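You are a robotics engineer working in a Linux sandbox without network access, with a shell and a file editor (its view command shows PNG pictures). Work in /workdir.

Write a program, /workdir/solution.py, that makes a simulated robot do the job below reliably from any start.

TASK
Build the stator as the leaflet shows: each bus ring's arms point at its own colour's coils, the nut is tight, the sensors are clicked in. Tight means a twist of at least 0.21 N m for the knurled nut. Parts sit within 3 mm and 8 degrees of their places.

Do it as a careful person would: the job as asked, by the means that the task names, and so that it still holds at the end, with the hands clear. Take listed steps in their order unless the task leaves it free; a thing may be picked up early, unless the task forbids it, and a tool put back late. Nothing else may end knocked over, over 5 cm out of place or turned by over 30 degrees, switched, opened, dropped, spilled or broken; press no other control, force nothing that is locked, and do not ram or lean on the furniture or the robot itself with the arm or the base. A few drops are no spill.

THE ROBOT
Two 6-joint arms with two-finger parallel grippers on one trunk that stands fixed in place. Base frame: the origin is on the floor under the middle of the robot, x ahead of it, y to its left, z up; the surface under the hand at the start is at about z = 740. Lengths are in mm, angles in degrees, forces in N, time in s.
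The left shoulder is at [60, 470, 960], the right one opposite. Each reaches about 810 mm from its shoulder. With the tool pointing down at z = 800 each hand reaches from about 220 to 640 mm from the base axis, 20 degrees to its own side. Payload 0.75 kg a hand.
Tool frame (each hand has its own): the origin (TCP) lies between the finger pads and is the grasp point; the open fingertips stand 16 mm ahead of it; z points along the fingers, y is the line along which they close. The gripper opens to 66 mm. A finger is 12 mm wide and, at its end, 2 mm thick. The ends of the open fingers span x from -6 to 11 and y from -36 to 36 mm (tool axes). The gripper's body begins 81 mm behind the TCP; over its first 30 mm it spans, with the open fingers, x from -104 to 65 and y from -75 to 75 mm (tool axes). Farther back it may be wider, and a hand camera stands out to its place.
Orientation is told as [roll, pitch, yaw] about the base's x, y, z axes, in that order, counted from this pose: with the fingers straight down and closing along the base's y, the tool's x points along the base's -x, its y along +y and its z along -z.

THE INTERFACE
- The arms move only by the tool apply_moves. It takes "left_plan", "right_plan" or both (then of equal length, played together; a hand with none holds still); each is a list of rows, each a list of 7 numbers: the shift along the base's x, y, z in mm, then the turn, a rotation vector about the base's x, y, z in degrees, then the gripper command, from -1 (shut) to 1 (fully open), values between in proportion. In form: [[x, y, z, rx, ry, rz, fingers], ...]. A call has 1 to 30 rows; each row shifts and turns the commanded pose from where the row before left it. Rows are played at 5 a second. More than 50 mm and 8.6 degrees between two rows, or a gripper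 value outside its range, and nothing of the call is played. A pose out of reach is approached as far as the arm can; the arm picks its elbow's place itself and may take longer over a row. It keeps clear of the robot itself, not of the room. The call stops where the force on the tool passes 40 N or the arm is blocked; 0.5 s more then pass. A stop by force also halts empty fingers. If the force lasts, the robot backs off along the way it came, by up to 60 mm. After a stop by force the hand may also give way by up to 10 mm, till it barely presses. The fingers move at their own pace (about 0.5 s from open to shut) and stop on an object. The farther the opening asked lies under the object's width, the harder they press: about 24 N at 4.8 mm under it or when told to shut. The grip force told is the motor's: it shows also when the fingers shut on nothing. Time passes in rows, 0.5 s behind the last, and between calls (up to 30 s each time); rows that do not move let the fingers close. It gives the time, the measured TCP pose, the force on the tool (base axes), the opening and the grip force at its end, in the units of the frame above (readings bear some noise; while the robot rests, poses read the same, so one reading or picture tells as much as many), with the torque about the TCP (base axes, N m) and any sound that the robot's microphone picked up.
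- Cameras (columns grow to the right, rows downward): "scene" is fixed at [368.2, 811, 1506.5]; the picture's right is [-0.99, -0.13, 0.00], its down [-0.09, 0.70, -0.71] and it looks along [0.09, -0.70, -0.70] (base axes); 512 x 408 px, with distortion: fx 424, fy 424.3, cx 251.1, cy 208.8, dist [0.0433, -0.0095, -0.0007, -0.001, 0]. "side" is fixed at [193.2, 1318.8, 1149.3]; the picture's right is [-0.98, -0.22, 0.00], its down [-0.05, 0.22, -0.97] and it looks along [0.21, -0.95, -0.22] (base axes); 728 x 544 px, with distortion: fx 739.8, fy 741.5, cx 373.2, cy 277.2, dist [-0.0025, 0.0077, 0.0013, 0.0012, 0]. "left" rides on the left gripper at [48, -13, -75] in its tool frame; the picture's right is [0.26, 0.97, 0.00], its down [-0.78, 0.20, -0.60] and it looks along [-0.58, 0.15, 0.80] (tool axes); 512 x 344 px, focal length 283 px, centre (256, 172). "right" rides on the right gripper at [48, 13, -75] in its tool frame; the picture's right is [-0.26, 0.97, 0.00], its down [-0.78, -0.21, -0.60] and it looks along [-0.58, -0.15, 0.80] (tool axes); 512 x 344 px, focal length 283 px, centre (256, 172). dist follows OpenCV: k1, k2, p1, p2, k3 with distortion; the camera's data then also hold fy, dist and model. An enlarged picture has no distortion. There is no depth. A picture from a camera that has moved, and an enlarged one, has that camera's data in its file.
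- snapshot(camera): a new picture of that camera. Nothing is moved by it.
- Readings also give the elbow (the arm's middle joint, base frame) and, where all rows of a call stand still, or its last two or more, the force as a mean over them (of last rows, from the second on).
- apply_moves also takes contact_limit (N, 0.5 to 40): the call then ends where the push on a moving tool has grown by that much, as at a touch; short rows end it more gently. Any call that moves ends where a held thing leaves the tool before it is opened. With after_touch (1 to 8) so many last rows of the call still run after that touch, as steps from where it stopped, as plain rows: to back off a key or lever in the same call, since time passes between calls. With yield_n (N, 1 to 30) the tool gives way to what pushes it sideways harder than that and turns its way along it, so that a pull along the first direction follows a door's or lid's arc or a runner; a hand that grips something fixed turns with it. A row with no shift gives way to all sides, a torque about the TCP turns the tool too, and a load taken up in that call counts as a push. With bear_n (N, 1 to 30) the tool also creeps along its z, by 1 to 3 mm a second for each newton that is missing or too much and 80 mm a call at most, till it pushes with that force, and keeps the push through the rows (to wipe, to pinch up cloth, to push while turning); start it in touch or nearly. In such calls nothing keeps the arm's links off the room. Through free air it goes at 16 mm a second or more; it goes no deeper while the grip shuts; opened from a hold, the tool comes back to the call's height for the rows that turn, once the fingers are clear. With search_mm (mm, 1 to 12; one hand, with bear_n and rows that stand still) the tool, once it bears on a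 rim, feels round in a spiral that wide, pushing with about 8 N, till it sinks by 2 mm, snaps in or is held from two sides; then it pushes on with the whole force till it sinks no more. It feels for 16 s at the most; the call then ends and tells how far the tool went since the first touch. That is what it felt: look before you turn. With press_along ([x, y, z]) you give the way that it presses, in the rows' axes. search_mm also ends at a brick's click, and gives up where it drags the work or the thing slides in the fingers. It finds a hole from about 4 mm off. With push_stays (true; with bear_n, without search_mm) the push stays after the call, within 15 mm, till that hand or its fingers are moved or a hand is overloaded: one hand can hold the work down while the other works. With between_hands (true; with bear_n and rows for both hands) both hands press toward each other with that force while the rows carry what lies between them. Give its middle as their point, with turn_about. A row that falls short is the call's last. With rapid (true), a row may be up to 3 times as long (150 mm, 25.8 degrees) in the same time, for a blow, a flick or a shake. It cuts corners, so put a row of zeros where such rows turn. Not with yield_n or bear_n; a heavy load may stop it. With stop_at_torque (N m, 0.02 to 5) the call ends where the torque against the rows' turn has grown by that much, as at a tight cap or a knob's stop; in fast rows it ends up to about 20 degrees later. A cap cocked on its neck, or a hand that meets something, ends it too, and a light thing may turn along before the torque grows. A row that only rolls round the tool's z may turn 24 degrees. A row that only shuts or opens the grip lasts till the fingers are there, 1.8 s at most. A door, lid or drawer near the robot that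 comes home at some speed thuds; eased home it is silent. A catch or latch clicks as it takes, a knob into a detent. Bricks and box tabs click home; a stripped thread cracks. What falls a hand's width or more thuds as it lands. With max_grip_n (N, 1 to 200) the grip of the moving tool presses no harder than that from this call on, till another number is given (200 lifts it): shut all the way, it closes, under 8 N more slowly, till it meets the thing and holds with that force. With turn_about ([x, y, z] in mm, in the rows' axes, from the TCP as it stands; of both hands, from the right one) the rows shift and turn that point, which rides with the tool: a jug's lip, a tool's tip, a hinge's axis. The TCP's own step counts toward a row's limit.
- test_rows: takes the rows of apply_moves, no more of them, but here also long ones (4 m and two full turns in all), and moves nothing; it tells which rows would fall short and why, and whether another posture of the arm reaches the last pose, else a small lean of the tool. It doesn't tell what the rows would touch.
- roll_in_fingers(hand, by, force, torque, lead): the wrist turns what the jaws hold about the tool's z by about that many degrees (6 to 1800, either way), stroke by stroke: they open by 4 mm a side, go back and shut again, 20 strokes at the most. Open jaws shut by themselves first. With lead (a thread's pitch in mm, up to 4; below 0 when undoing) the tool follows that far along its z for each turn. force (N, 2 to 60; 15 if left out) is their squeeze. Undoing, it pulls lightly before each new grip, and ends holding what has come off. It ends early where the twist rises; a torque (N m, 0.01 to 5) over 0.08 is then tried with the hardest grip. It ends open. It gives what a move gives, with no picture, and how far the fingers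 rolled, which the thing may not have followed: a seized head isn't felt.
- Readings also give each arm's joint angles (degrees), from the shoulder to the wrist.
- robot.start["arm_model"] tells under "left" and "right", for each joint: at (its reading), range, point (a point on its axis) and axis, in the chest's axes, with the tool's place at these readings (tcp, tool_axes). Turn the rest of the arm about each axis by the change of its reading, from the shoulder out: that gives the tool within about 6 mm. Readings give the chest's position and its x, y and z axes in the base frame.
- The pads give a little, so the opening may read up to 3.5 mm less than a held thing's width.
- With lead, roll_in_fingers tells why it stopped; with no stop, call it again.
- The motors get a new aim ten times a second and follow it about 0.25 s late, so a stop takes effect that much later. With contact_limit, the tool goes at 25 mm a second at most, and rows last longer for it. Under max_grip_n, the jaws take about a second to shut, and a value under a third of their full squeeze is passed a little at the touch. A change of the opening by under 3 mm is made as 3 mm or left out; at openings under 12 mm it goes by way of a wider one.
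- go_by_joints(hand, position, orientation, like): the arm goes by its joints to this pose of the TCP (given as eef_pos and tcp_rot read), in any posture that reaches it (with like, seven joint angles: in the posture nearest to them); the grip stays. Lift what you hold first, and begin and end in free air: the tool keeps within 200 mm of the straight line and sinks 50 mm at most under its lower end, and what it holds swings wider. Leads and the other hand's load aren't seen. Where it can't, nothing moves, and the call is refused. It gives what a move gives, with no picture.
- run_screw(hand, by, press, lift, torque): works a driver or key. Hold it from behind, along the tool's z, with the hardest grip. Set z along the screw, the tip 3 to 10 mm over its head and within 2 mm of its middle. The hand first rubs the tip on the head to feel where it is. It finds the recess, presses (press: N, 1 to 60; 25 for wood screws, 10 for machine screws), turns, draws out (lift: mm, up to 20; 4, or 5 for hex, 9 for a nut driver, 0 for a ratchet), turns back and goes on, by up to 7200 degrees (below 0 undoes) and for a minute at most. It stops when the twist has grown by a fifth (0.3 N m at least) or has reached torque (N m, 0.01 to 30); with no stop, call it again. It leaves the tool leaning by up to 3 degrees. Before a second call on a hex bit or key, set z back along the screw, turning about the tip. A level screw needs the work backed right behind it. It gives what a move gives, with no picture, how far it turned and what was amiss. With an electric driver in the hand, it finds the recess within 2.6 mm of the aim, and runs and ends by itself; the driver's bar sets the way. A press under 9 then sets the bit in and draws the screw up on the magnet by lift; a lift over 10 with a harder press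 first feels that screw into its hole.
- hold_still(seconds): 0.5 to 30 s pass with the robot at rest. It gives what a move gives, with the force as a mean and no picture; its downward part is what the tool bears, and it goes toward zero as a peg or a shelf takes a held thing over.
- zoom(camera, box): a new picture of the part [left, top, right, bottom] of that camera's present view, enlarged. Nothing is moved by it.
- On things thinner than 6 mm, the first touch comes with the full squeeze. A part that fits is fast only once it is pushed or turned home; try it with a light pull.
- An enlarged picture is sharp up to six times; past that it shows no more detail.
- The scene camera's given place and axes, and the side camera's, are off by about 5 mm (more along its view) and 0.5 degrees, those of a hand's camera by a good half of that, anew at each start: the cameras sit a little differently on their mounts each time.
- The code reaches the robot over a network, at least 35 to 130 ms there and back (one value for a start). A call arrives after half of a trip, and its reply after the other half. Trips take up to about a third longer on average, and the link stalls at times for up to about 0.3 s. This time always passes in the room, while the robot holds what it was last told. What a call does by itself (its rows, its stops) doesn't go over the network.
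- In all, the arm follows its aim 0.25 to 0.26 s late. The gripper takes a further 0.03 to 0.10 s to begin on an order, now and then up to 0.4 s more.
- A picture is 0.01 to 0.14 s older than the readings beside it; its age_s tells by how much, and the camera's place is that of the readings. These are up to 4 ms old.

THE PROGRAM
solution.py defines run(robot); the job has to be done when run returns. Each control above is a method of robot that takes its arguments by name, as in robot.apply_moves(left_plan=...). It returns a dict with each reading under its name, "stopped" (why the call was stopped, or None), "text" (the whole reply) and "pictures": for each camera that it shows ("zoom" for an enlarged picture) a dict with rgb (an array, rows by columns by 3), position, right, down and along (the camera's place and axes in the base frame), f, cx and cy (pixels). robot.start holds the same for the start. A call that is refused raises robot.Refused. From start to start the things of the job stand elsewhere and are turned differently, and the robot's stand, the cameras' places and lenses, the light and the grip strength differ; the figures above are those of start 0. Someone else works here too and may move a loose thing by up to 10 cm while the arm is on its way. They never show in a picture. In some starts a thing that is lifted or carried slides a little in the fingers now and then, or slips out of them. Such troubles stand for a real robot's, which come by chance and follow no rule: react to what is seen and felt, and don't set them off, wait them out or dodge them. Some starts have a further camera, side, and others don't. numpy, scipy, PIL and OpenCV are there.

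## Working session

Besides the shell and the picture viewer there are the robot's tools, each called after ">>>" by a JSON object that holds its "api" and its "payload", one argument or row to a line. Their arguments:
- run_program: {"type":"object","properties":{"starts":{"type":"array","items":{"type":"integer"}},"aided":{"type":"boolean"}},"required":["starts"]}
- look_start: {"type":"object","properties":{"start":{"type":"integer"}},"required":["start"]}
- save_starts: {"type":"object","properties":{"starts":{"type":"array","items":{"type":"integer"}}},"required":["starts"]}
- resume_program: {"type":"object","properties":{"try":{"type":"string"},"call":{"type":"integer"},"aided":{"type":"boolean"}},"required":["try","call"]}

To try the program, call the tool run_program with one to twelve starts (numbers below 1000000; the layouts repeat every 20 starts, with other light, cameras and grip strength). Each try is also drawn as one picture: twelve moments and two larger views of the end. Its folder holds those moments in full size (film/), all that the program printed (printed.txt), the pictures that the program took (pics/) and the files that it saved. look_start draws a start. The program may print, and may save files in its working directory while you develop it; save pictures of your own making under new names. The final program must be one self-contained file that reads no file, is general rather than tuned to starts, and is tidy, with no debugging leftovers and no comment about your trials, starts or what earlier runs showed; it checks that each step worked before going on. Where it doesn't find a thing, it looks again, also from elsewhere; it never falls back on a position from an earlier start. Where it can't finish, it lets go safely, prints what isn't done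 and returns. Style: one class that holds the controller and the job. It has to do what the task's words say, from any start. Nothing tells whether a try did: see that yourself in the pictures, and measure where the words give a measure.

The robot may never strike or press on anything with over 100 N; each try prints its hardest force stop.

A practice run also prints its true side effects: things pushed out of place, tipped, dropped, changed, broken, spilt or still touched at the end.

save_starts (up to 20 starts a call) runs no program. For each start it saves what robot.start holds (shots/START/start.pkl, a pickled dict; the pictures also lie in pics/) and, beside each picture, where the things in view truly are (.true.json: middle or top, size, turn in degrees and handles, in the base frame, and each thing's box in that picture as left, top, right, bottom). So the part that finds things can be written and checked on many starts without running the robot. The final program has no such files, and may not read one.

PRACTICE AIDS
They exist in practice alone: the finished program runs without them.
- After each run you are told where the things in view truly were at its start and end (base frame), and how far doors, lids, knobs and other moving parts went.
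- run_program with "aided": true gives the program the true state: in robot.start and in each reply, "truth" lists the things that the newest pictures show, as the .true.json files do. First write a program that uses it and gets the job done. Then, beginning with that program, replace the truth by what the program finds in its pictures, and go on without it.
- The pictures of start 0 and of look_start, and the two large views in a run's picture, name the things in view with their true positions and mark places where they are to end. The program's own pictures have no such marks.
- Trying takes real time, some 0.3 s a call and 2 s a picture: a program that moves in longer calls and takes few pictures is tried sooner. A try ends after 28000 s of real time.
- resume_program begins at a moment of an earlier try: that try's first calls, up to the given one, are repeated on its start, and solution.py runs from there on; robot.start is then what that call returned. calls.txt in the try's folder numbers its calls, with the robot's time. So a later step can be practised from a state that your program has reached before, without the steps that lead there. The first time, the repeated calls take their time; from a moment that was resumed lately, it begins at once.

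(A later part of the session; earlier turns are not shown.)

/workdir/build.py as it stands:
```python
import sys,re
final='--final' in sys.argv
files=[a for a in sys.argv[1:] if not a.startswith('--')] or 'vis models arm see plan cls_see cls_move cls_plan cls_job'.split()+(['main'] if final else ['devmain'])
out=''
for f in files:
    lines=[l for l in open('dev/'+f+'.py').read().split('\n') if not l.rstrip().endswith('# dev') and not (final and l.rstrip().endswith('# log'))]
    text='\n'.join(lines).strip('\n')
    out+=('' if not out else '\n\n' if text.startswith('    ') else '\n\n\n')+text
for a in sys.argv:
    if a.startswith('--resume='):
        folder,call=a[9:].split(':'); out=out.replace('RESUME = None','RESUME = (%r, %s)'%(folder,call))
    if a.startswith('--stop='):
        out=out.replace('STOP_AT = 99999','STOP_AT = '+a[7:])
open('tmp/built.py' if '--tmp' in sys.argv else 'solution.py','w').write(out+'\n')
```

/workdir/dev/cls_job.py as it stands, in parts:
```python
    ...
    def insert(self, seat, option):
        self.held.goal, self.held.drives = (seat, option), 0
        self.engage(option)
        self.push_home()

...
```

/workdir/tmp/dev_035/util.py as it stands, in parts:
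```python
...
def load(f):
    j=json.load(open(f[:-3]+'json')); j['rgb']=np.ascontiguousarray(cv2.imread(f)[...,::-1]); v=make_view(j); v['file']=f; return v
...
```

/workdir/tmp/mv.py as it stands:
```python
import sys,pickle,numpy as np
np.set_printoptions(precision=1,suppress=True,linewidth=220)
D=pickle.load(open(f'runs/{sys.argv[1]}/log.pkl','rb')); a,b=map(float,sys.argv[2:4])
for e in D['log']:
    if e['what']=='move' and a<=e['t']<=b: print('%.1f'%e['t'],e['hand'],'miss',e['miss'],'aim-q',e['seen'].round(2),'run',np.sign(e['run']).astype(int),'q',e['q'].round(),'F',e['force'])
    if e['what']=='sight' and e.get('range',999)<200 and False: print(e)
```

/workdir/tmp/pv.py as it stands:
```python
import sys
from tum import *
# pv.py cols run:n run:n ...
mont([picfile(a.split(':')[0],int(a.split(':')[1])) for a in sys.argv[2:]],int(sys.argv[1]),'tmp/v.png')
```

>>> {"api": "run_program", "payload": {
  "starts": [101,102,103,104,105,106,107,108,109,111,114,120]
}}

```text
start 101: the program ran to its end; ended at 1197 s after 788 calls; force stops 0; side effects: none; picture: runs/035_start101/film.png
truly, at the start (base frame, mm): stator back iron middle [430.0, 140.0, 789.0], turned -90.0 degrees; red coil middle [451.0, 304.0, 752.0], turned 176.0 degrees; red coil middle [413.0, -99.0, 752.0], turned 67.0 degrees; yellow coil middle [354.0, 330.0, 752.0], turned 83.0 degrees; yellow coil middle [290.0, -97.0, 752.0], turned -22.0 degrees; blue coil middle [435.0, 495.0, 752.0], turned 55.0 degrees; blue coil middle [324.0, -268.0, 752.0], turned 160.0 degrees; red coil middle [288.0, 402.0, 752.0], turned -139.0 degrees; red coil middle [348.0, -172.0, 752.0], turned -104.0 degrees; yellow coil middle [424.0, 402.0, 752.0], turned -88.0 degrees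; yellow coil middle [277.0, 31.0, 752.0], turned 10.0 degrees; blue coil middle [384.0, 575.0, 752.0], turned 112.0 degrees; blue coil middle [483.0, -19.0, 752.0], turned 64.0 degrees; red bus ring middle [626.0, 419.0, 744.0], turned 120.0 degrees; yellow bus ring middle [662.0, 560.0, 744.0], turned 168.0 degrees; blue bus ring middle [566.0, 302.0, 744.0], turned -176.0 degrees
truly, at the end (base frame, mm): stator back iron middle [430.0, 140.0, 789.0], turned -90.0 degrees; red coil middle [386.0, 157.0, 766.0], turned 75.0 degrees; red coil middle [386.0, 124.0, 766.0], turned 105.0 degrees; yellow coil middle [493.0, 185.0, 766.0], turned -45.0 degrees; yellow coil middle [403.0, 96.0, 766.0], turned 135.0 degrees; blue coil middle [492.0, 95.0, 766.0], turned -135.0 degrees; blue coil middle [403.0, 185.0, 766.0], turned 45.0 degrees; red coil middle [509.0, 124.0, 766.0], turned -105.0 degrees; red coil middle [509.0, 157.0, 766.0], turned -75.0 degrees; yellow coil middle [464.0, 201.0, 766.0], turned -15.0 degrees; yellow coil middle [431.0, 79.0, 766.0], turned 165.0 degrees; blue coil middle [464.0, 79.0, 766.0], turned -165.0 degrees; blue coil middle [431.0, 202.0, 766.0], turned 15.0 degrees; red bus ring middle [448.0, 140.0, 787.0], turned -92.0 degrees; yellow bus ring middle [448.0, 140.0, 796.0], turned -33.0 degrees; blue bus ring middle [448.0, 140.0, 805.0], turned 26.0 degrees
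The stator is built.
END seated 20 pics 111 cpu 163

start 102: the program ran to its end; ended at 1082 s after 721 calls; force stops 0; side effects: none; picture: runs/035_start102/film.png
truly, at the start (base frame, mm): stator back iron middle [475.0, 161.0, 789.0], turned 93.0 degrees; red coil middle [427.0, 356.0, 752.0], turned 48.0 degrees; red coil middle [516.0, 3.0, 752.0], turned -77.0 degrees; yellow coil middle [320.0, 246.0, 752.0], turned -91.0 degrees; yellow coil middle [313.0, -72.0, 752.0], turned -88.0 degrees; blue coil middle [402.0, 527.0, 752.0], turned -113.0 degrees; blue coil middle [283.0, -176.0, 752.0], turned 86.0 degrees; red coil middle [333.0, 383.0, 752.0], turned -62.0 degrees; red coil middle [416.0, -52.0, 752.0], turned -87.0 degrees; yellow coil middle [417.0, 443.0, 752.0], turned 80.0 degrees; yellow coil middle [311.0, -2.0, 752.0], turned -83.0 degrees; blue coil middle [325.0, 568.0, 752.0], turned 164.0 degrees; blue coil middle [420.0, 16.0, 752.0], turned -89.0 degrees; red bus ring middle [549.0, 462.0, 744.0], turned -71.0 degrees; yellow bus ring middle [497.0, 619.0, 744.0], turned 15.0 degrees; blue bus ring middle [545.0, 364.0, 744.0], turned -104.0 degrees
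truly, at the end (base frame, mm): stator back iron middle [431.0, 196.0, 789.0], turned 91.0 degrees; red coil middle [474.0, 182.0, 766.0], turned -104.0 degrees; red coil middle [352.0, 211.0, 766.0], turned 76.0 degrees; yellow coil middle [369.0, 150.0, 766.0], turned 136.0 degrees; yellow coil middle [398.0, 134.0, 766.0], turned 166.0 degrees; blue coil middle [367.0, 239.0, 766.0], turned 47.0 degrees; blue coil middle [458.0, 152.0, 766.0], turned -133.0 degrees; red coil middle [473.0, 214.0, 766.0], turned -74.0 degrees; red coil middle [352.0, 178.0, 766.0], turned 106.0 degrees; yellow coil middle [428.0, 258.0, 766.0], turned -13.0 degrees; yellow coil middle [456.0, 242.0, 766.0], turned -44.0 degrees; blue coil middle [431.0, 135.0, 766.0], turned -163.0 degrees; blue coil middle [395.0, 257.0, 766.0], turned 16.0 degrees; red bus ring middle [413.0, 196.0, 787.0], turned -91.0 degrees; yellow bus ring middle [413.0, 196.0, 796.0], turned -31.0 degrees; blue bus ring middle [413.0, 196.0, 805.0], turned -152.0 degrees
The stator is built.
END seated 20 pics 104 cpu 141

start 103: the program ran to its end; ended at 1118 s after 698 calls; force stops 0; side effects: none; picture: runs/035_start103/film.png
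truly, at the start (base frame, mm): stator back iron middle [455.0, 136.0, 789.0], turned -92.0 degrees; red coil middle [464.0, 307.0, 752.0], turned -72.0 degrees; red coil middle [552.0, -3.0, 752.0], turned 76.0 degrees; yellow coil middle [298.0, 305.0, 752.0], turned -99.0 degrees; yellow coil middle [455.0, -121.0, 752.0], turned -64.0 degrees; blue coil middle [471.0, 465.0, 752.0], turned -111.0 degrees; blue coil middle [362.0, -262.0, 752.0], turned 28.0 degrees; red coil middle [373.0, 418.0, 752.0], turned -63.0 degrees; red coil middle [360.0, -120.0, 752.0], turned -105.0 degrees; yellow coil middle [444.0, 384.0, 752.0], turned 110.0 degrees; yellow coil middle [379.0, -18.0, 752.0], turned -88.0 degrees; blue coil middle [477.0, 550.0, 752.0], turned -152.0 degrees; blue coil middle [450.0, -38.0, 752.0], turned -70.0 degrees; red bus ring middle [576.0, 417.0, 744.0], turned -79.0 degrees; yellow bus ring middle [649.0, 546.0, 744.0], turned -113.0 degrees; blue bus ring middle [592.0, 287.0, 744.0], turned -108.0 degrees
truly, at the end (base frame, mm): stator back iron middle [435.0, 158.0, 789.0], turned -89.0 degrees; red coil middle [391.0, 173.0, 766.0], turned 76.0 degrees; red coil middle [392.0, 140.0, 766.0], turned 106.0 degrees; yellow coil middle [437.0, 97.0, 766.0], turned 166.0 degrees; yellow coil middle [467.0, 219.0, 766.0], turned -14.0 degrees; blue coil middle [470.0, 97.0, 766.0], turned -164.0 degrees; blue coil middle [407.0, 202.0, 766.0], turned 46.0 degrees; red coil middle [515.0, 143.0, 766.0], turned -104.0 degrees; red coil middle [513.0, 176.0, 766.0], turned -74.0 degrees; yellow coil middle [496.0, 203.0, 766.0], turned -44.0 degrees; yellow coil middle [408.0, 112.0, 766.0], turned 136.0 degrees; blue coil middle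 [498.0, 115.0, 766.0], turned -134.0 degrees; blue coil middle [435.0, 219.0, 766.0], turned 16.0 degrees; red bus ring middle [453.0, 158.0, 787.0], turned 89.0 degrees; yellow bus ring middle [452.0, 158.0, 796.0], turned -32.0 degrees; blue bus ring middle [453.0, 158.0, 805.0], turned -153.0 degrees
The stator is built.
END seated 20 pics 106 cpu 131

start 104: the program ran to its end; ended at 1134 s after 728 calls; force stops 0; side effects: none; picture: runs/035_start104/film.png
truly, at the start (base frame, mm): stator back iron middle [435.0, 205.0, 789.0], turned -89.0 degrees; red coil middle [408.0, 350.0, 752.0], turned -79.0 degrees; red coil middle [509.0, 48.0, 752.0], turned 116.0 degrees; yellow coil middle [280.0, 367.0, 752.0], turned -102.0 degrees; yellow coil middle [390.0, -75.0, 752.0], turned 11.0 degrees; blue coil middle [382.0, 561.0, 752.0], turned 25.0 degrees; blue coil middle [326.0, -147.0, 752.0], turned 79.0 degrees; red coil middle [337.0, 460.0, 752.0], turned 90.0 degrees; red coil middle [412.0, -195.0, 752.0], turned -106.0 degrees; yellow coil middle [415.0, 478.0, 752.0], turned 110.0 degrees; yellow coil middle [325.0, 24.0, 752.0], turned -107.0 degrees; blue coil middle [391.0, 640.0, 752.0], turned 127.0 degrees; blue coil middle [421.0, 42.0, 752.0], turned -50.0 degrees; red bus ring middle [541.0, 451.0, 744.0], turned -99.0 degrees; yellow bus ring middle [582.0, 560.0, 744.0], turned -116.0 degrees; blue bus ring middle [520.0, 349.0, 744.0], turned -84.0 degrees
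truly, at the end (base frame, mm): stator back iron middle [435.0, 205.0, 789.0], turned -89.0 degrees; red coil middle [391.0, 221.0, 766.0], turned 76.0 degrees; red coil middle [514.0, 190.0, 766.0], turned -104.0 degrees; yellow coil middle [409.0, 160.0, 766.0], turned 136.0 degrees; yellow coil middle [467.0, 267.0, 766.0], turned -14.0 degrees; blue coil middle [498.0, 161.0, 766.0], turned -134.0 degrees; blue coil middle [407.0, 249.0, 766.0], turned 46.0 degrees; red coil middle [391.0, 188.0, 766.0], turned 106.0 degrees; red coil middle [513.0, 223.0, 766.0], turned -74.0 degrees; yellow coil middle [496.0, 251.0, 766.0], turned -44.0 degrees; yellow coil middle [437.0, 144.0, 766.0], turned 166.0 degrees; blue coil middle [435.0, 266.0, 766.0], turned 16.0 degrees; blue coil middle [470.0, 144.0, 766.0], turned -164.0 degrees; red bus ring middle [453.0, 205.0, 787.0], turned -91.0 degrees; yellow bus ring middle [453.0, 205.0, 796.0], turned -32.0 degrees; blue bus ring middle [453.0, 205.0, 805.0], turned -153.0 degrees
The stator is built.
END seated 20 pics 107 cpu 157

start 105: the program ran to its end; ended at 1173 s after 788 calls; force stops 0; side effects: none; picture: runs/035_start105/film.png
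truly, at the start (base frame, mm): stator back iron middle [541.0, 117.0, 789.0], turned 94.0 degrees; red coil middle [462.0, 268.0, 752.0], turned -59.0 degrees; red coil middle [469.0, -117.0, 752.0], turned 132.0 degrees; yellow coil middle [364.0, 286.0, 752.0], turned -63.0 degrees; yellow coil middle [317.0, -154.0, 752.0], turned -167.0 degrees; blue coil middle [449.0, 592.0, 752.0], turned -132.0 degrees; blue coil middle [336.0, -228.0, 752.0], turned 35.0 degrees; red coil middle [362.0, 367.0, 752.0], turned -115.0 degrees; red coil middle [424.0, -200.0, 752.0], turned 39.0 degrees; yellow coil middle [435.0, 408.0, 752.0], turned -88.0 degrees; yellow coil middle [330.0, 67.0, 752.0], turned -97.0 degrees; blue coil middle [468.0, 518.0, 752.0], turned 71.0 degrees; blue coil middle [396.0, -45.0, 752.0], turned -80.0 degrees; red bus ring middle [597.0, 409.0, 744.0], turned -77.0 degrees; yellow bus ring middle [734.0, 512.0, 744.0], turned 32.0 degrees; blue bus ring middle [608.0, 309.0, 744.0], turned -88.0 degrees
truly, at the end (base frame, mm): stator back iron middle [396.0, 157.0, 789.0], turned 89.0 degrees; red coil middle [439.0, 140.0, 766.0], turned -106.0 degrees; red coil middle [316.0, 175.0, 766.0], turned 74.0 degrees; yellow coil middle [332.0, 114.0, 766.0], turned 134.0 degrees; yellow coil middle [360.0, 96.0, 766.0], turned 164.0 degrees; blue coil middle [362.0, 219.0, 766.0], turned 15.0 degrees; blue coil middle [422.0, 112.0, 766.0], turned -136.0 degrees; red coil middle [439.0, 173.0, 766.0], turned -76.0 degrees; red coil middle [316.0, 142.0, 766.0], turned 104.0 degrees; yellow coil middle [395.0, 218.0, 766.0], turned -16.0 degrees; yellow coil middle [423.0, 201.0, 766.0], turned -46.0 degrees; blue coil middle [333.0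, 203.0, 766.0], turned 44.0 degrees; blue coil middle [394.0, 96.0, 766.0], turned -166.0 degrees; red bus ring middle [378.0, 157.0, 787.0], turned -93.0 degrees; yellow bus ring middle [378.0, 157.0, 796.0], turned -34.0 degrees; blue bus ring middle [378.0, 157.0, 805.0], turned -155.0 degrees
  90.7   TROUBLE stopped in row 2 (left hand): the held thing left the tool; the commanded pose is now the mea
The stator is built.
END seated 20 pics 112 cpu 153

start 106: the program ran to its end; ended at 1255 s after 831 calls; force stops 0; side effects: none; picture: runs/035_start106/film.png
truly, at the start (base frame, mm): stator back iron middle [463.0, 36.0, 789.0], turned -88.0 degrees; red coil middle [477.0, 221.0, 752.0], turned -94.0 degrees; red coil middle [482.0, -182.0, 752.0], turned 93.0 degrees; yellow coil middle [310.0, 142.0, 752.0], turned -88.0 degrees; yellow coil middle [305.0, -89.0, 752.0], turned 71.0 degrees; blue coil middle [457.0, 415.0, 752.0], turned -76.0 degrees; blue coil middle [419.0, -371.0, 752.0], turned 92.0 degrees; red coil middle [318.0, 249.0, 752.0], turned 48.0 degrees; red coil middle [489.0, -272.0, 752.0], turned -120.0 degrees; yellow coil middle [516.0, 300.0, 752.0], turned 114.0 degrees; yellow coil middle [358.0, -160.0, 752.0], turned -89.0 degrees; blue coil middle [315.0, 349.0, 752.0], turned -92.0 degrees; blue coil middle [474.0, -107.0, 752.0], turned -27.0 degrees; red bus ring middle [617.0, 374.0, 744.0], turned 117.0 degrees; yellow bus ring middle [676.0, 484.0, 744.0], turned 111.0 degrees; blue bus ring middle [600.0, 182.0, 744.0], turned -101.0 degrees
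truly, at the end (base frame, mm): stator back iron middle [408.0, 92.0, 789.0], turned -84.0 degrees; red coil middle [363.0, 104.0, 766.0], turned 81.0 degrees; red coil middle [366.0, 71.0, 766.0], turned 111.0 degrees; yellow coil middle [415.0, 31.0, 766.0], turned 171.0 degrees; yellow coil middle [386.0, 45.0, 766.0], turned 141.0 degrees; blue coil middle [448.0, 34.0, 766.0], turned -159.0 degrees; blue coil middle [475.0, 54.0, 766.0], turned -129.0 degrees; red coil middle [488.0, 84.0, 766.0], turned -99.0 degrees; red coil middle [484.0, 117.0, 766.0], turned -69.0 degrees; yellow coil middle [465.0, 143.0, 766.0], turned -39.0 degrees; yellow coil middle [436.0, 156.0, 766.0], turned -9.0 degrees; blue coil middle [403.0, 153.0, 766.0], turned 21.0 degrees; blue coil middle [376.0, 134.0, 766.0], turned 50.0 degrees; red bus ring middle [426.0, 94.0, 787.0], turned 94.0 degrees; yellow bus ring middle [426.0, 94.0, 796.0], turned -27.0 degrees; blue bus ring middle [426.0, 94.0, 805.0], turned 32.0 degrees
 112.6   TROUBLE stopped in row 1 (left hand): the held thing left the tool; the commanded pose is now the mea
 325.6   TROUBLE stopped in row 18 (right hand): the held thing left the tool; the commanded pose is now the m
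 367.1   TROUBLE stopped in row 2 (left hand): the held thing left the tool; the commanded pose is now the mea
 621.2   TROUBLE stopped in row 14 (left hand): the held thing left the tool; the commanded pose is now the me
The stator is built.
END seated 20 pics 122 cpu 165

start 107: the program ran to its end; ended at 1231 s after 791 calls; force stops 0; side effects: none; picture: runs/035_start107/film.png
truly, at the start (base frame, mm): stator back iron middle [466.0, 78.0, 789.0], turned -89.0 degrees; red coil middle [442.0, 226.0, 752.0], turned 43.0 degrees; red coil middle [552.0, -143.0, 752.0], turned -144.0 degrees; yellow coil middle [353.0, 228.0, 752.0], turned -101.0 degrees; yellow coil middle [308.0, -100.0, 752.0], turned -82.0 degrees; blue coil middle [510.0, 440.0, 752.0], turned -58.0 degrees; blue coil middle [355.0, -250.0, 752.0], turned 50.0 degrees; red coil middle [336.0, 380.0, 752.0], turned -178.0 degrees; red coil middle [433.0, -162.0, 752.0], turned -50.0 degrees; yellow coil middle [435.0, 316.0, 752.0], turned 126.0 degrees; yellow coil middle [297.0, 11.0, 752.0], turned 67.0 degrees; blue coil middle [422.0, 516.0, 752.0], turned 94.0 degrees; blue coil middle [464.0, -67.0, 752.0], turned -144.0 degrees; red bus ring middle [607.0, 347.0, 744.0], turned -111.0 degrees; yellow bus ring middle [552.0, 540.0, 744.0], turned 90.0 degrees; blue bus ring middle [560.0, 240.0, 744.0], turned 57.0 degrees
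truly, at the end (base frame, mm): stator back iron middle [384.0, 106.0, 789.0], turned -89.0 degrees; red coil middle [340.0, 122.0, 766.0], turned 77.0 degrees; red coil middle [462.0, 125.0, 766.0], turned -73.0 degrees; yellow coil middle [359.0, 61.0, 766.0], turned 137.0 degrees; yellow coil middle [445.0, 153.0, 766.0], turned -43.0 degrees; blue coil middle [420.0, 46.0, 766.0], turned -163.0 degrees; blue coil middle [356.0, 151.0, 766.0], turned 46.0 degrees; red coil middle [341.0, 89.0, 766.0], turned 107.0 degrees; red coil middle [464.0, 92.0, 766.0], turned -104.0 degrees; yellow coil middle [387.0, 46.0, 766.0], turned 167.0 degrees; yellow coil middle [417.0, 169.0, 766.0], turned -14.0 degrees; blue coil middle [448.0, 63.0, 766.0], turned -134.0 degrees; blue coil middle [384.0, 168.0, 766.0], turned 16.0 degrees; red bus ring middle [402.0, 107.0, 787.0], turned -90.0 degrees; yellow bus ring middle [402.0, 107.0, 796.0], turned -31.0 degrees; blue bus ring middle [402.0, 107.0, 805.0], turned 28.0 degrees
 628.5   TROUBLE stopped in row 6 (left hand): the held thing left the tool; the commanded pose is now the mea
 829.2   TROUBLE stopped in row 2 (left hand): the held thing left the tool; the commanded pose is now the mea
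The stator is built.
END seated 20 pics 113 cpu 138

start 108: the program ran to its end; ended at 1257 s after 863 calls; force stops 20, the hardest at 56 N; side effects: none; picture: runs/035_start108/film.png
truly, at the start (base frame, mm): stator back iron middle [491.0, 46.0, 789.0], turned -89.0 degrees; red coil middle [461.0, 202.0, 752.0], turned -112.0 degrees; red coil middle [497.0, -184.0, 752.0], turned 72.0 degrees; yellow coil middle [334.0, 115.0, 752.0], turned 138.0 degrees; yellow coil middle [400.0, -248.0, 752.0], turned 36.0 degrees; blue coil middle [455.0, 406.0, 752.0], turned 65.0 degrees; blue coil middle [306.0, -344.0, 752.0], turned -30.0 degrees; red coil middle [381.0, 246.0, 752.0], turned 151.0 degrees; red coil middle [327.0, -199.0, 752.0], turned -101.0 degrees; yellow coil middle [431.0, 323.0, 752.0], turned 111.0 degrees; yellow coil middle [302.0, 17.0, 752.0], turned -126.0 degrees; blue coil middle [349.0, 460.0, 752.0], turned -86.0 degrees; blue coil middle [519.0, -97.0, 752.0], turned 97.0 degrees; red bus ring middle [610.0, 322.0, 744.0], turned -72.0 degrees; yellow bus ring middle [600.0, 493.0, 744.0], turned 140.0 degrees; blue bus ring middle [595.0, 196.0, 744.0], turned -79.0 degrees
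truly, at the end (base frame, mm): stator back iron middle [402.0, 133.0, 789.0], turned -82.0 degrees; red coil middle [483.0, 128.0, 766.0], turned -96.0 degrees; red coil middle [362.0, 110.0, 766.0], turned 113.0 degrees; yellow coil middle [458.0, 186.0, 766.0], turned -36.0 degrees; yellow coil middle [383.0, 85.0, 766.0], turned 143.0 degrees; blue coil middle [471.0, 98.0, 766.0], turned -126.0 degrees; blue coil middle [369.0, 173.0, 766.0], turned 53.0 degrees; red coil middle [357.0, 143.0, 766.0], turned 84.0 degrees; red coil middle [478.0, 161.0, 766.0], turned -67.0 degrees; yellow coil middle [413.0, 73.0, 766.0], turned 173.0 degrees; yellow coil middle [428.0, 198.0, 766.0], turned -6.0 degrees; blue coil middle [445.0, 77.0, 766.0], turned -156.0 degrees; blue coil middle [395.0, 193.0, 766.0], turned 23.0 degrees; red bus ring middle [420.0, 135.0, 787.0], turned 96.0 degrees; yellow bus ring middle [420.0, 135.0, 796.0], turned -25.0 degrees; blue bus ring middle [420.0, 135.0, 805.0], turned -145.0 degrees
1197.2   TROUBLE stopped in row 2 (right hand): the force on the tool passed its limit at 44 N (the readings a
1202.6   TROUBLE stopped in row 3 (right hand): the force on the tool passed its limit at 40 N (the readings a
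1208.0   TROUBLE stopped in row 3 (right hand): the force on the tool passed its limit at 40 N (the readings a
1213.4   TROUBLE stopped in row 3 (right hand): the force on the tool passed its limit at 43 N (the readings a
Stopped: stopped in row 3 (right hand): the force on the tool passed its limit at 40 N (the readings are from after the stop); the commanded pose is now the measured one.
Not fitted: 1 x sensor
END seated 19 pics 113 cpu 169

start 109: the program ran to its end; ended at 1281 s after 794 calls; force stops 0; side effects: none; picture: runs/035_start109/film.png
truly, at the start (base frame, mm): stator back iron middle [511.0, 166.0, 789.0], turned -91.0 degrees; red coil middle [456.0, 305.0, 752.0], turned -71.0 degrees; red coil middle [449.0, -106.0, 752.0], turned 104.0 degrees; yellow coil middle [307.0, 273.0, 752.0], turned -100.0 degrees; yellow coil middle [317.0, -72.0, 752.0], turned -124.0 degrees; blue coil middle [536.0, 584.0, 752.0], turned 23.0 degrees; blue coil middle [340.0, -160.0, 752.0], turned 58.0 degrees; red coil middle [327.0, 367.0, 752.0], turned 174.0 degrees; red coil middle [487.0, -196.0, 752.0], turned -10.0 degrees; yellow coil middle [469.0, 433.0, 752.0], turned -97.0 degrees; yellow coil middle [393.0, -4.0, 752.0], turned -113.0 degrees; blue coil middle [400.0, 458.0, 752.0], turned 101.0 degrees; blue coil middle [533.0, -3.0, 752.0], turned 142.0 degrees; red bus ring middle [720.0, 348.0, 744.0], turned 67.0 degrees; yellow bus ring middle [584.0, 411.0, 744.0], turned -142.0 degrees; blue bus ring middle [568.0, 310.0, 744.0], turned -87.0 degrees
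truly, at the end (base frame, mm): stator back iron middle [426.0, 152.0, 789.0], turned -93.0 degrees; red coil middle [384.0, 171.0, 766.0], turned 73.0 degrees; red coil middle [505.0, 132.0, 766.0], turned -107.0 degrees; yellow coil middle [424.0, 92.0, 766.0], turned 162.0 degrees; yellow coil middle [463.0, 212.0, 766.0], turned -18.0 degrees; blue coil middle [458.0, 89.0, 766.0], turned -167.0 degrees; blue coil middle [402.0, 198.0, 766.0], turned 43.0 degrees; red coil middle [382.0, 138.0, 766.0], turned 103.0 degrees; red coil middle [506.0, 165.0, 766.0], turned -78.0 degrees; yellow coil middle [490.0, 194.0, 766.0], turned -47.0 degrees; yellow coil middle [398.0, 108.0, 766.0], turned 132.0 degrees; blue coil middle [487.0, 104.0, 766.0], turned -138.0 degrees; blue coil middle [431.0, 214.0, 766.0], turned 13.0 degrees; red bus ring middle [444.0, 151.0, 787.0], turned 86.0 degrees; yellow bus ring middle [444.0, 151.0, 796.0], turned -35.0 degrees; blue bus ring middle [444.0, 151.0, 805.0], turned -156.0 degrees
 480.8   TROUBLE stopped in row 7 (left hand): the held thing left the tool; the commanded pose is now the mea
The stator is built.
END seated 20 pics 114 cpu 163

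start 111: the program ran to its end; ended at 1177 s after 755 calls; force stops 0; side effects: none; picture: runs/035_start111/film.png
truly, at the start (base frame, mm): stator back iron middle [515.0, 49.0, 789.0], turned -87.0 degrees; red coil middle [474.0, 189.0, 752.0], turned 23.0 degrees; red coil middle [482.0, -174.0, 752.0], turned 126.0 degrees; yellow coil middle [363.0, 198.0, 752.0], turned -74.0 degrees; yellow coil middle [318.0, -69.0, 752.0], turned -179.0 degrees; blue coil middle [447.0, 508.0, 752.0], turned -7.0 degrees; blue coil middle [342.0, -343.0, 752.0], turned -148.0 degrees; red coil middle [307.0, 293.0, 752.0], turned -109.0 degrees; red coil middle [432.0, -268.0, 752.0], turned -61.0 degrees; yellow coil middle [453.0, 268.0, 752.0], turned 97.0 degrees; yellow coil middle [369.0, -149.0, 752.0], turned -59.0 degrees; blue coil middle [424.0, 399.0, 752.0], turned 80.0 degrees; blue coil middle [461.0, -94.0, 752.0], turned 144.0 degrees; red bus ring middle [556.0, 310.0, 744.0], turned -67.0 degrees; yellow bus ring middle [661.0, 417.0, 744.0], turned -110.0 degrees; blue bus ring middle [592.0, 208.0, 744.0], turned 106.0 degrees
truly, at the end (base frame, mm): stator back iron middle [409.0, 147.0, 789.0], turned -81.0 degrees; red coil middle [490.0, 144.0, 766.0], turned -96.0 degrees; red coil middle [484.0, 176.0, 766.0], turned -66.0 degrees; yellow coil middle [464.0, 201.0, 766.0], turned -36.0 degrees; yellow coil middle [433.0, 213.0, 766.0], turned -6.0 degrees; blue coil middle [452.0, 92.0, 766.0], turned -156.0 degrees; blue coil middle [376.0, 187.0, 766.0], turned 54.0 degrees; red coil middle [363.0, 156.0, 766.0], turned 84.0 degrees; red coil middle [368.0, 124.0, 766.0], turned 114.0 degrees; yellow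 coil middle [420.0, 87.0, 766.0], turned 174.0 degrees; yellow coil middle [389.0, 99.0, 766.0], turned 144.0 degrees; blue coil middle [478.0, 113.0, 766.0], turned -126.0 degrees; blue coil middle [401.0, 208.0, 766.0], turned 24.0 degrees; red bus ring middle [427.0, 150.0, 787.0], turned 97.0 degrees; yellow bus ring middle [427.0, 150.0, 796.0], turned -24.0 degrees; blue bus ring middle [427.0, 150.0, 805.0], turned -145.0 degrees
The stator is built.
END seated 20 pics 113 cpu 151

start 114: the program ran to its end; ended at 1311 s after 857 calls; force stops 1, the hardest at 40 N; side effects: none; picture: runs/035_start114/film.png
truly, at the start (base frame, mm): stator back iron middle [557.0, 52.0, 789.0], turned -95.0 degrees; red coil middle [477.0, 203.0, 752.0], turned -74.0 degrees; red coil middle [556.0, -103.0, 752.0], turned 106.0 degrees; yellow coil middle [324.0, 113.0, 752.0], turned -122.0 degrees; yellow coil middle [396.0, -179.0, 752.0], turned 178.0 degrees; blue coil middle [478.0, 380.0, 752.0], turned -86.0 degrees; blue coil middle [412.0, -277.0, 752.0], turned 95.0 degrees; red coil middle [297.0, 287.0, 752.0], turned 86.0 degrees; red coil middle [501.0, -199.0, 752.0], turned 78.0 degrees; yellow coil middle [419.0, 282.0, 752.0], turned 95.0 degrees; yellow coil middle [364.0, -4.0, 752.0], turned 72.0 degrees; blue coil middle [409.0, 439.0, 752.0], turned -1.0 degrees; blue coil middle [484.0, -128.0, 752.0], turned 133.0 degrees; red bus ring middle [635.0, 286.0, 744.0], turned -97.0 degrees; yellow bus ring middle [627.0, 421.0, 744.0], turned -13.0 degrees; blue bus ring middle [568.0, 210.0, 744.0], turned -87.0 degrees
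truly, at the end (base frame, mm): stator back iron middle [437.0, 181.0, 789.0], turned -85.0 degrees; red coil middle [395.0, 161.0, 766.0], turned 110.0 degrees; red coil middle [517.0, 171.0, 766.0], turned -100.0 degrees; yellow coil middle [466.0, 245.0, 766.0], turned -10.0 degrees; yellow coil middle [414.0, 134.0, 766.0], turned 140.0 degrees; blue coil middle [476.0, 123.0, 766.0], turned -160.0 degrees; blue coil middle [406.0, 224.0, 766.0], turned 51.0 degrees; red coil middle [392.0, 194.0, 766.0], turned 80.0 degrees; red coil middle [514.0, 204.0, 766.0], turned -70.0 degrees; yellow coil middle [443.0, 120.0, 766.0], turned 170.0 degrees; yellow coil middle [495.0, 231.0, 766.0], turned -40.0 degrees; blue coil middle [503.0, 142.0, 766.0], turned -130.0 degrees; blue coil middle [433.0, 242.0, 766.0], turned 20.0 degrees; red bus ring middle [454.0, 182.0, 787.0], turned -87.0 degrees; yellow bus ring middle [455.0, 182.0, 796.0], turned 152.0 degrees; blue bus ring middle [455.0, 182.0, 805.0], turned -149.0 degrees
 156.7   TROUBLE stopped in row 27 (left hand): the force on the tool passed its limit at 40 N (the readings a
The stator is built.
END seated 20 pics 119 cpu 166

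start 120: the program ran to its end; ended at 1167 s after 769 calls; force stops 0; side effects: none; picture: runs/035_start120/film.png
truly, at the start (base frame, mm): stator back iron middle [528.0, 38.0, 789.0], turned -98.0 degrees; red coil middle [425.0, 252.0, 752.0], turned 91.0 degrees; red coil middle [458.0, -210.0, 752.0], turned 95.0 degrees; yellow coil middle [307.0, 183.0, 752.0], turned 138.0 degrees; yellow coil middle [379.0, -202.0, 752.0], turned -89.0 degrees; blue coil middle [528.0, 401.0, 752.0], turned -104.0 degrees; blue coil middle [369.0, -303.0, 752.0], turned 118.0 degrees; red coil middle [318.0, 298.0, 752.0], turned -95.0 degrees; red coil middle [445.0, -297.0, 752.0], turned -19.0 degrees; yellow coil middle [404.0, 340.0, 752.0], turned 170.0 degrees; yellow coil middle [353.0, -75.0, 752.0], turned -173.0 degrees; blue coil middle [428.0, 421.0, 752.0], turned -152.0 degrees; blue coil middle [489.0, -135.0, 752.0], turned 18.0 degrees; red bus ring middle [582.0, 296.0, 744.0], turned -109.0 degrees; yellow bus ring middle [656.0, 436.0, 744.0], turned -163.0 degrees; blue bus ring middle [528.0, 196.0, 744.0], turned 92.0 degrees
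truly, at the end (base frame, mm): stator back iron middle [403.0, 100.0, 789.0], turned -97.0 degrees; red coil middle [362.0, 122.0, 766.0], turned 68.0 degrees; red coil middle [484.0, 106.0, 766.0], turned -82.0 degrees; yellow coil middle [397.0, 40.0, 766.0], turned 158.0 degrees; yellow coil middle [445.0, 156.0, 766.0], turned -22.0 degrees; blue coil middle [429.0, 35.0, 766.0], turned -172.0 degrees; blue coil middle [460.0, 48.0, 766.0], turned -142.0 degrees; red coil middle [358.0, 90.0, 766.0], turned 98.0 degrees; red coil middle [480.0, 74.0, 766.0], turned -112.0 degrees; yellow coil middle [371.0, 60.0, 766.0], turned 128.0 degrees; yellow coil middle [471.0, 136.0, 766.0], turned -52.0 degrees; blue coil middle [413.0, 161.0, 766.0], turned 8.0 degrees; blue coil middle [382.0, 148.0, 766.0], turned 38.0 degrees; red bus ring middle [421.0, 98.0, 787.0], turned -99.0 degrees; yellow bus ring middle [421.0, 98.0, 796.0], turned -40.0 degrees; blue bus ring middle [421.0, 98.0, 805.0], turned 19.0 degrees
 151.8   TROUBLE stopped in row 14 (left hand): the held thing left the tool; the commanded pose is now the me
The stator is built.
END seated 20 pics 114 cpu 135
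```

```bash
cd /workdir; awk '$1+0>1150' runs/035_start108/out.txt | cut -c1-230 | head -60; python3 tmp/mv.py 035_start108 1185 1210
```

```text
1157.4     sight 110 stator#0 0.57 564 [ 0.4  0.4 -0.1  0.1 -0.1 -0.1] 1
1157.4     sight 110 sensor#22 0.98 71 [-2.3  0.7 -0.3 -0.1  0.5  2.6] 3
1157.4   view 110 left tip [382.    1.9 810.5] seen 3 missing []
1160.9     shut left sensor#22 15.8 15.0 [ 1.2  0.5 -1.4  0.   0.1 -0.2]
1164.8     grip 111 sensor#22 0.82 63 [-0.2 -0.3  0.3 -0.5  1.5  0.9]
1164.8     sight 111 stator#0 0.60 776 [ 0.5  0.1  0.2  0.  -0.   0. ] 1
1164.8   view 111 left tip [313.1 118.4 802.9] seen 2 missing []
1166.8     aligned sensor#22 [ 0.9  0.3 -0.4 -0.2  0.   0.3]
1167.8     press 21.0 5 0 -3.6 [ 0.2  0.5 -3.6  0.2  0.  -0.2] [1.0, -2.2, 4.3]
1168.8     press 10.8 3 0.0 4.0 [ 0.5  0.3  4.   0.1 -0.1  0.2] [-0.5, 3.1, 16.3]
1169.8   EXTRA {'heard': 'snap'}
1169.8     press 10.8 8 0.0 3.0 [ 0.7  0.3  3.  -0.   0.1  0.2] [0.8, 1.5, 23.3]
1172.7     sight 112 stator#0 0.55 1180 [-0.   0.1 -0.   0.2 -0.1 -0. ] 4
1172.7   view 112 left tip [314.5 115.9 815.2] seen 1 missing []
1172.7     seated 112 sensor#22 0.83 75 [-0.1 -0.3  0.3 -0.5 -0.2 -0.8] 0.70
1172.7 call 789
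1172.7 HOP sensor#18 [ 552. -252.  745.] right cost 4.69 grasp 69 33.9 47.9 tilt 20 -> (array([ 495., -268.,  745.]), 'up 0.0')
1188.0     pocket 113 -36 0.48 {'mat': 1.0}
1188.0     pocket 113 0 0.97 {'dark': 1.0}
1188.0     pocket 113 36 1.00 {'dark': 1.0}
1188.0     sight 113 sensor#18 0.41 93 [-1.3 -1.1  0.  -1.5  0.5  0. ] 15
1188.0   view 113 right tip [ 568.6 -236.3  783.8] seen 2 missing []
1188.0     discover 113 [ 569. -252.] sensor dark 0.21 sensor dark 0.39 tumbled [ 580. -255.  745.] up [-0.1  0.7  0.7]
1193.8     shut right sensor#18 33.9 33.9 [-0.9 -3.6  0.   1.  -0.1 -0.1]
1195.6   STOP right tip [ 565.1 -254.1  745.5] F [8.4, 4.2, 0.0] T [-0.08, 0.91, -0.23] q [ 27.1  70.4  40.6 -10.5  78.7 119.3] open 33.9 in stator [-78.  408.2   5.5]
1197.2   TROUBLE stopped in row 2 (right hand): the force on the tool passed its limit at 44 N (the readings are from after the stop); the commanded pose is now the measured one
1198.3   STOP right tip [ 565.  -254.2  745.9] F [8.2, 2.4, 0.0] T [0.01, 0.78, -0.07] q [ 26.8  70.4  40.4  -9.8  78.9 117.9] open 33.9 in stator [-77.8 408.2   5.9]
1199.8 call 803
1201.1   STOP right tip [ 564.9 -254.2  745.9] F [0.0, -0.3, -0.5] T [-0.06, 0.77, -0.12] q [ 26.9  70.4  40.4  -9.9  78.9 117.9] open 33.9 in stator [-77.8 408.2   5.9]
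1202.6   TROUBLE stopped in row 3 (right hand): the force on the tool passed its limit at 40 N (the readings are from after the stop); the commanded pose is now the measured one
1203.6   STOP right tip [ 564.9 -254.5  746.3] F [5.5, 2.8, -0.1] T [0.04, 0.81, -0.06] q [ 26.8  70.4  40.3  -9.7  79.1 117. ] open 34.2 in stator [-77.7 408.6   6.3]
1205.2 call 809
1206.4   STOP right tip [ 564.8 -254.6  746.4] F [1.3, 0.4, -0.2] T [-0.1, 0.72, -0.15] q [ 26.8  70.4  40.3  -9.8  79.1 116.9] open 34.2 in stator [-77.6 408.6   6.4]
1208.0   TROUBLE stopped in row 3 (right hand): the force on the tool passed its limit at 40 N (the readings are from after the stop); the commanded pose is now the measured one
1209.1   STOP right tip [ 564.7 -254.9  746.9] F [-2.5, -2.1, -1.7] T [0.22, 0.44, 0.04] q [ 26.6  70.4  40.2  -9.2  79.3 115.6] open 34.2 in stator [-77.4 408.8   6.9]
1210.6 call 815
1211.9   STOP right tip [ 564.6 -254.9  747.1] F [4.4, 1.7, -2.6] T [-0.2, 0.73, -0.14] q [ 26.5  70.3  40.1  -9.1  79.3 115.4] open 34.2 in stator [-77.4 408.8   7.1]
1213.4   TROUBLE stopped in row 3 (right hand): the force on the tool passed its limit at 43 N (the readings are from after the stop); the commanded pose is now the measured one
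1214.5   STOP right tip [ 564.7 -254.9  747.2] F [1.3, 0.6, -1.4] T [-0.05, 0.77, -0.16] q [ 26.5  70.4  39.9  -9.1  79.5 115.2] open 34.2 in stator [-77.4 408.9   7.2]
1216.0 call 821
1217.2   STOP right tip [ 564.6 -255.   747.2] F [-6.7, -4.2, -4.4] T [-0.15, 0.0, 0.06] q [ 26.6  70.1  40.6  -9.4  79.  115.3] open 34.2 in stator [-77.3 409.    7.2]
1218.8   TROUBLE stopped in row 3 (right hand): the force on the tool passed its limit at 40 N (the readings are from after the stop); the commanded pose is now the measured one
1219.8   STOP right tip [ 564.7 -255.3  747.3] F [-4.1, -1.6, 1.9] T [-0.1, -0.57, 0.16] q [ 27.2  70.4  40.3 -11.   79.4 115.9] open 34.2 in stator [-77.4 409.3   7.3]
1221.4 call 827
1222.9   STOP right tip [ 564.7 -255.4  747.6] F [-11.4, -5.8, -5.1] T [0.23, -0.73, 0.18] q [ 27.2  69.3  42.5 -11.2  77.3 116. ] open 34.6 in stator [-77.4 409.4   7.6]
1224.4   TROUBLE stopped in row 4 (right hand): the force on the tool passed its limit at 51 N (the readings are from after the stop); the commanded pose is now the measured one
1225.4   STOP right tip [ 564.8 -255.5  747.9] F [7.1, 3.1, -2.0] T [0.02, 0.85, -0.15] q [ 27.1  69.7  41.5 -10.9  78.3 115.4] open 34.2 in stator [-77.4 409.5   7.9]
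1227.0 call 833
1228.2   STOP right tip [ 564.8 -255.6  747.7] F [-14.4, -7.7, -2.8] T [0.36, -0.8, 0.21] q [ 27.2  69.4  42.1 -11.1  77.6 115.4] open 34.2 in stator [-77.4 409.6   7.7]
1229.8   TROUBLE stopped in row 3 (right hand): the force on the tool passed its limit at 40 N (the readings are from after the stop); the commanded pose is now the measured one
1230.8   STOP right tip [ 564.6 -255.8  748.2] F [6.1, 2.9, -3.0] T [0.04, 0.83, -0.08] q [ 27.1  69.5  41.9 -10.9  77.9 114.5] open 34.6 in stator [-77.2 409.7   8.2]
1232.3 call 839
1233.8   STOP right tip [ 564.5 -255.8  748.1] F [-11.1, -6.2, -5.1] T [0.22, -0.73, 0.13] q [ 27.1  68.7  43.4 -10.9  76.5 114.8] open 34.6 in stator [-77.1 409.7   8.1]
1235.4   TROUBLE stopped in row 4 (right hand): the force on the tool passed its limit at 41 N (the readings are from after the stop); the commanded pose is now the measured one
1236.4   STOP right tip [ 564.5 -256.1  748.6] F [-2.0, -2.4, -3.0] T [-0.02, -0.28, 0.09] q [ 27.7  69.1  42.9 -12.6  77.2 115.6] open 34.6 in stator [-77.1 410.    8.6]
1238.0 call 845
1239.3   STOP right tip [ 564.6 -256.   748.4] F [-13.6, -7.5, -2.7] T [0.21, -0.74, 0.2] q [ 27.6  68.8  43.5 -12.4  76.6 115.8] open 34.6 in stator [-77.1 409.9   8.4]
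1240.8   TROUBLE stopped in row 3 (right hand): the force on the tool passed its limit at 40 N (the readings are from after the stop); the commanded pose is now the measured one
1241.9   STOP right tip [ 564.6 -255.9  748.5] F [1.0, 1.1, -2.0] T [0.11, 0.42, -0.09] q [ 27.5  68.9  43.3 -12.2  76.8 115.5] open 34.6 in stator [-77.2 409.8   8.5]
1244.8   STOP right tip [ 564.5 -256.   748.5] F [-11.9, -6.8, -4.7] T [0.2, -0.75, 0.18] q [ 27.5  68.5  43.9 -12.2  76.2 115.6] open 34.6 in stator [-77.1 409.9   8.5]
1188.0 right miss [-0.   1.4 -1.7  0.2  0.2  0.1] aim-q [ 0.1 -0.7 -0.8 -0.3  0.3  0.3] run [ 1  1 -1 -1  1  1] q [ 29.  69.  36. -11.  84. 121.] F [-15.4, -8.4, 1.3]
1192.1 right miss [ 0.7 -0.7  1.1  0.1  0.1 -0.1] aim-q [-0.1 -0.3  0.  -0.3 -0.3  0.3] run [-1  1  1 -1 -1  1] q [ 28.  70.  41. -12.  78. 121.] F [0.4, 0.7, 3.0]
1194.8 right miss [ -0.9  -0.3 -23.6   0.7   1.1   0.2] aim-q [ 0.2 -4.9 -0.7 -0.8  2.   0.2] run [-1 -1 -1  1  1 -1] q [ 27.  70.  41. -11.  79. 120.] F [3.5, -0.7, -37.6]
```

```bash
cd /workdir && grep -n "sensor#18" runs/035_start108/out.txt | cut -c1-160 | head; grep -n "discover" runs/035_start108/out.txt | grep -i "sensor\|holder" | cut -c1-200 | head -20; python3 - <<'E'
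import sys; sys.path.insert(0,'tmp')
import pickle,numpy as np
np.set_printoptions(precision=1,suppress=True,linewidth=200)
D=pickle.load(open('runs/035_start108/log.pkl','rb'))
for e in D['log']:
    if e['what']=='view':
        s=[(k,p[:3,3].round().tolist(),seen) for k,c,p,seen,seat,held in e['things'] if k in('holder','sensor') and not seat]
        if e['hand']=='right' and (e['n']<10 or any(x[2] for x in s)): print(e['n'],s)
E
python3 build.py --tmp; python3 tmp/pv.py 2 035_start108:113 035_start108:5 035_start108:6 035_start108:7
```

```text
138: 224.2     sight 28 sensor#18 0.40 106 [-0.7  1.1  4.9  1.1 -0.3 -1.1] 35
609:1172.7 HOP sensor#18 [ 552. -252.  745.] right cost 4.69 grasp 69 33.9 47.9 tilt 20 -> (array([ 495., -268.,  745.]), 'up 0.0')
613:1188.0     sight 113 sensor#18 0.41 93 [-1.3 -1.1  0.  -1.5  0.5  0. ] 15
616:1193.8     shut right sensor#18 33.9 33.9 [-0.9 -3.6  0.   1.  -0.1 -0.1]
25:  27.2     discover 5 [ 530. -283.] holder dark 0.83
29:  27.2     discover 5 [ 577. -258.] sensor dark 0.46
35:  27.2     discover 6 [ 484. -259.] sensor dark 0.83
36:  27.2     discover 6 [ 620. -266.] sensor dark 0.59
37:  27.2     discover 6 [ 693. -209.] sensor dark 0.93
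231: 396.2     discover 46 [ 474. -250.] sensor dark 0.63
449: 831.3     discover 92 [ 475. -246.] sensor dark 0.53
548:1029.7     discover 101 [255.  94.] sensor dark 0.40
554:1048.4     discover 102 [ 478. -268.] sensor dark 0.79
615:1188.0     discover 113 [ 569. -252.] sensor dark 0.21 sensor dark 0.39 tumbled [ 580. -255.  745.] up [-0.1  0.7  0.7]
5 [('holder', [572.0, -308.0, 740.0], True), ('sensor', [555.0, -251.0, 745.0], True)]
6 [('holder', [569.0, -307.0, 740.0], True), ('sensor', [552.0, -250.0, 745.0], True), ('sensor', [488.0, -252.0, 745.0], True), ('sensor', [605.0, -288.0, 745.0], True), ('sensor', [709.0, -207.0, 745.0], True)]
7 [('holder', [569.0, -307.0, 740.0], False), ('sensor', [552.0, -250.0, 745.0], False), ('sensor', [488.0, -252.0, 745.0], False), ('sensor', [605.0, -288.0, 745.0], False), ('sensor', [709.0, -207.0, 745.0], False)]
8 [('holder', [569.0, -308.0, 740.0], True), ('sensor', [552.0, -251.0, 745.0], True), ('sensor', [488.0, -252.0, 745.0], True), ('sensor', [606.0, -288.0, 745.0], True), ('sensor', [710.0, -207.0, 745.0], True)]
9 [('holder', [569.0, -308.0, 740.0], False), ('sensor', [552.0, -251.0, 745.0], False), ('sensor', [488.0, -252.0, 745.0], False), ('sensor', [606.0, -288.0, 745.0], False), ('sensor', [709.0, -206.0, 745.0], False)]
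28 [('holder', [569.0, -308.0, 740.0], False), ('sensor', [554.0, -251.0, 745.0], True), ('sensor', [488.0, -252.0, 745.0], False), ('sensor', [606.0, -288.0, 745.0], False), ('sensor', [709.0, -207.0, 745.0], False)]
44 [('holder', [569.0, -309.0, 740.0], False), ('sensor', [554.0, -251.0, 745.0], False), ('sensor', [487.0, -253.0, 745.0], True), ('sensor', [606.0, -289.0, 745.0], False), ('sensor', [709.0, -207.0, 745.0], False)]
49 [('holder', [569.0, -309.0, 740.0], False), ('sensor', [554.0, -252.0, 745.0], True), ('sensor', [607.0, -289.0, 745.0], False), ('sensor', [710.0, -208.0, 745.0], True), ('sensor', [485.0, -252.0, 745.0], False)]
85 [('holder', [567.0, -309.0, 740.0], False), ('sensor', [552.0, -252.0, 745.0], False), ('sensor', [604.0, -288.0, 745.0], False), ('sensor', [707.0, -208.0, 745.0], True), ('sensor', [483.0, -253.0, 745.0], False)]
90 [('holder', [567.0, -309.0, 740.0], True), ('sensor', [552.0, -252.0, 745.0], True), ('sensor', [605.0, -288.0, 745.0], True), ('sensor', [708.0, -208.0, 745.0], True), ('sensor', [483.0, -253.0, 745.0], False)]
102 [('holder', [568.0, -309.0, 740.0], False), ('sensor', [552.0, -252.0, 745.0], True), ('sensor', [606.0, -288.0, 745.0], True), ('sensor', [709.0, -208.0, 745.0], True), ('sensor', [485.0, -253.0, 745.0], True)]
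103 [('holder', [568.0, -309.0, 740.0], False), ('sensor', [552.0, -252.0, 745.0], False), ('sensor', [606.0, -288.0, 745.0], False), ('sensor', [709.0, -208.0, 745.0], False), ('sensor', [486.0, -252.0, 745.0], True)]
104 [('holder', [568.0, -309.0, 740.0], False), ('sensor', [552.0, -252.0, 745.0], False), ('sensor', [606.0, -288.0, 745.0], False), ('sensor', [709.0, -208.0, 745.0], False), ('sensor', [362.0, -22.0, 764.0], True)]
108 [('holder', [567.0, -308.0, 740.0], False), ('sensor', [552.0, -252.0, 745.0], False), ('sensor', [605.0, -288.0, 745.0], True), ('sensor', [708.0, -208.0, 745.0], True)]
109 [('holder', [567.0, -308.0, 740.0], False), ('sensor', [552.0, -252.0, 745.0], False), ('sensor', [605.0, -288.0, 745.0], False), ('sensor', [382.0, -0.0, 767.0], True)]
113 [('holder', [567.0, -308.0, 740.0], True), ('sensor', [552.0, -252.0, 745.0], True), ('sensor', [605.0, -288.0, 745.0], False)]
```

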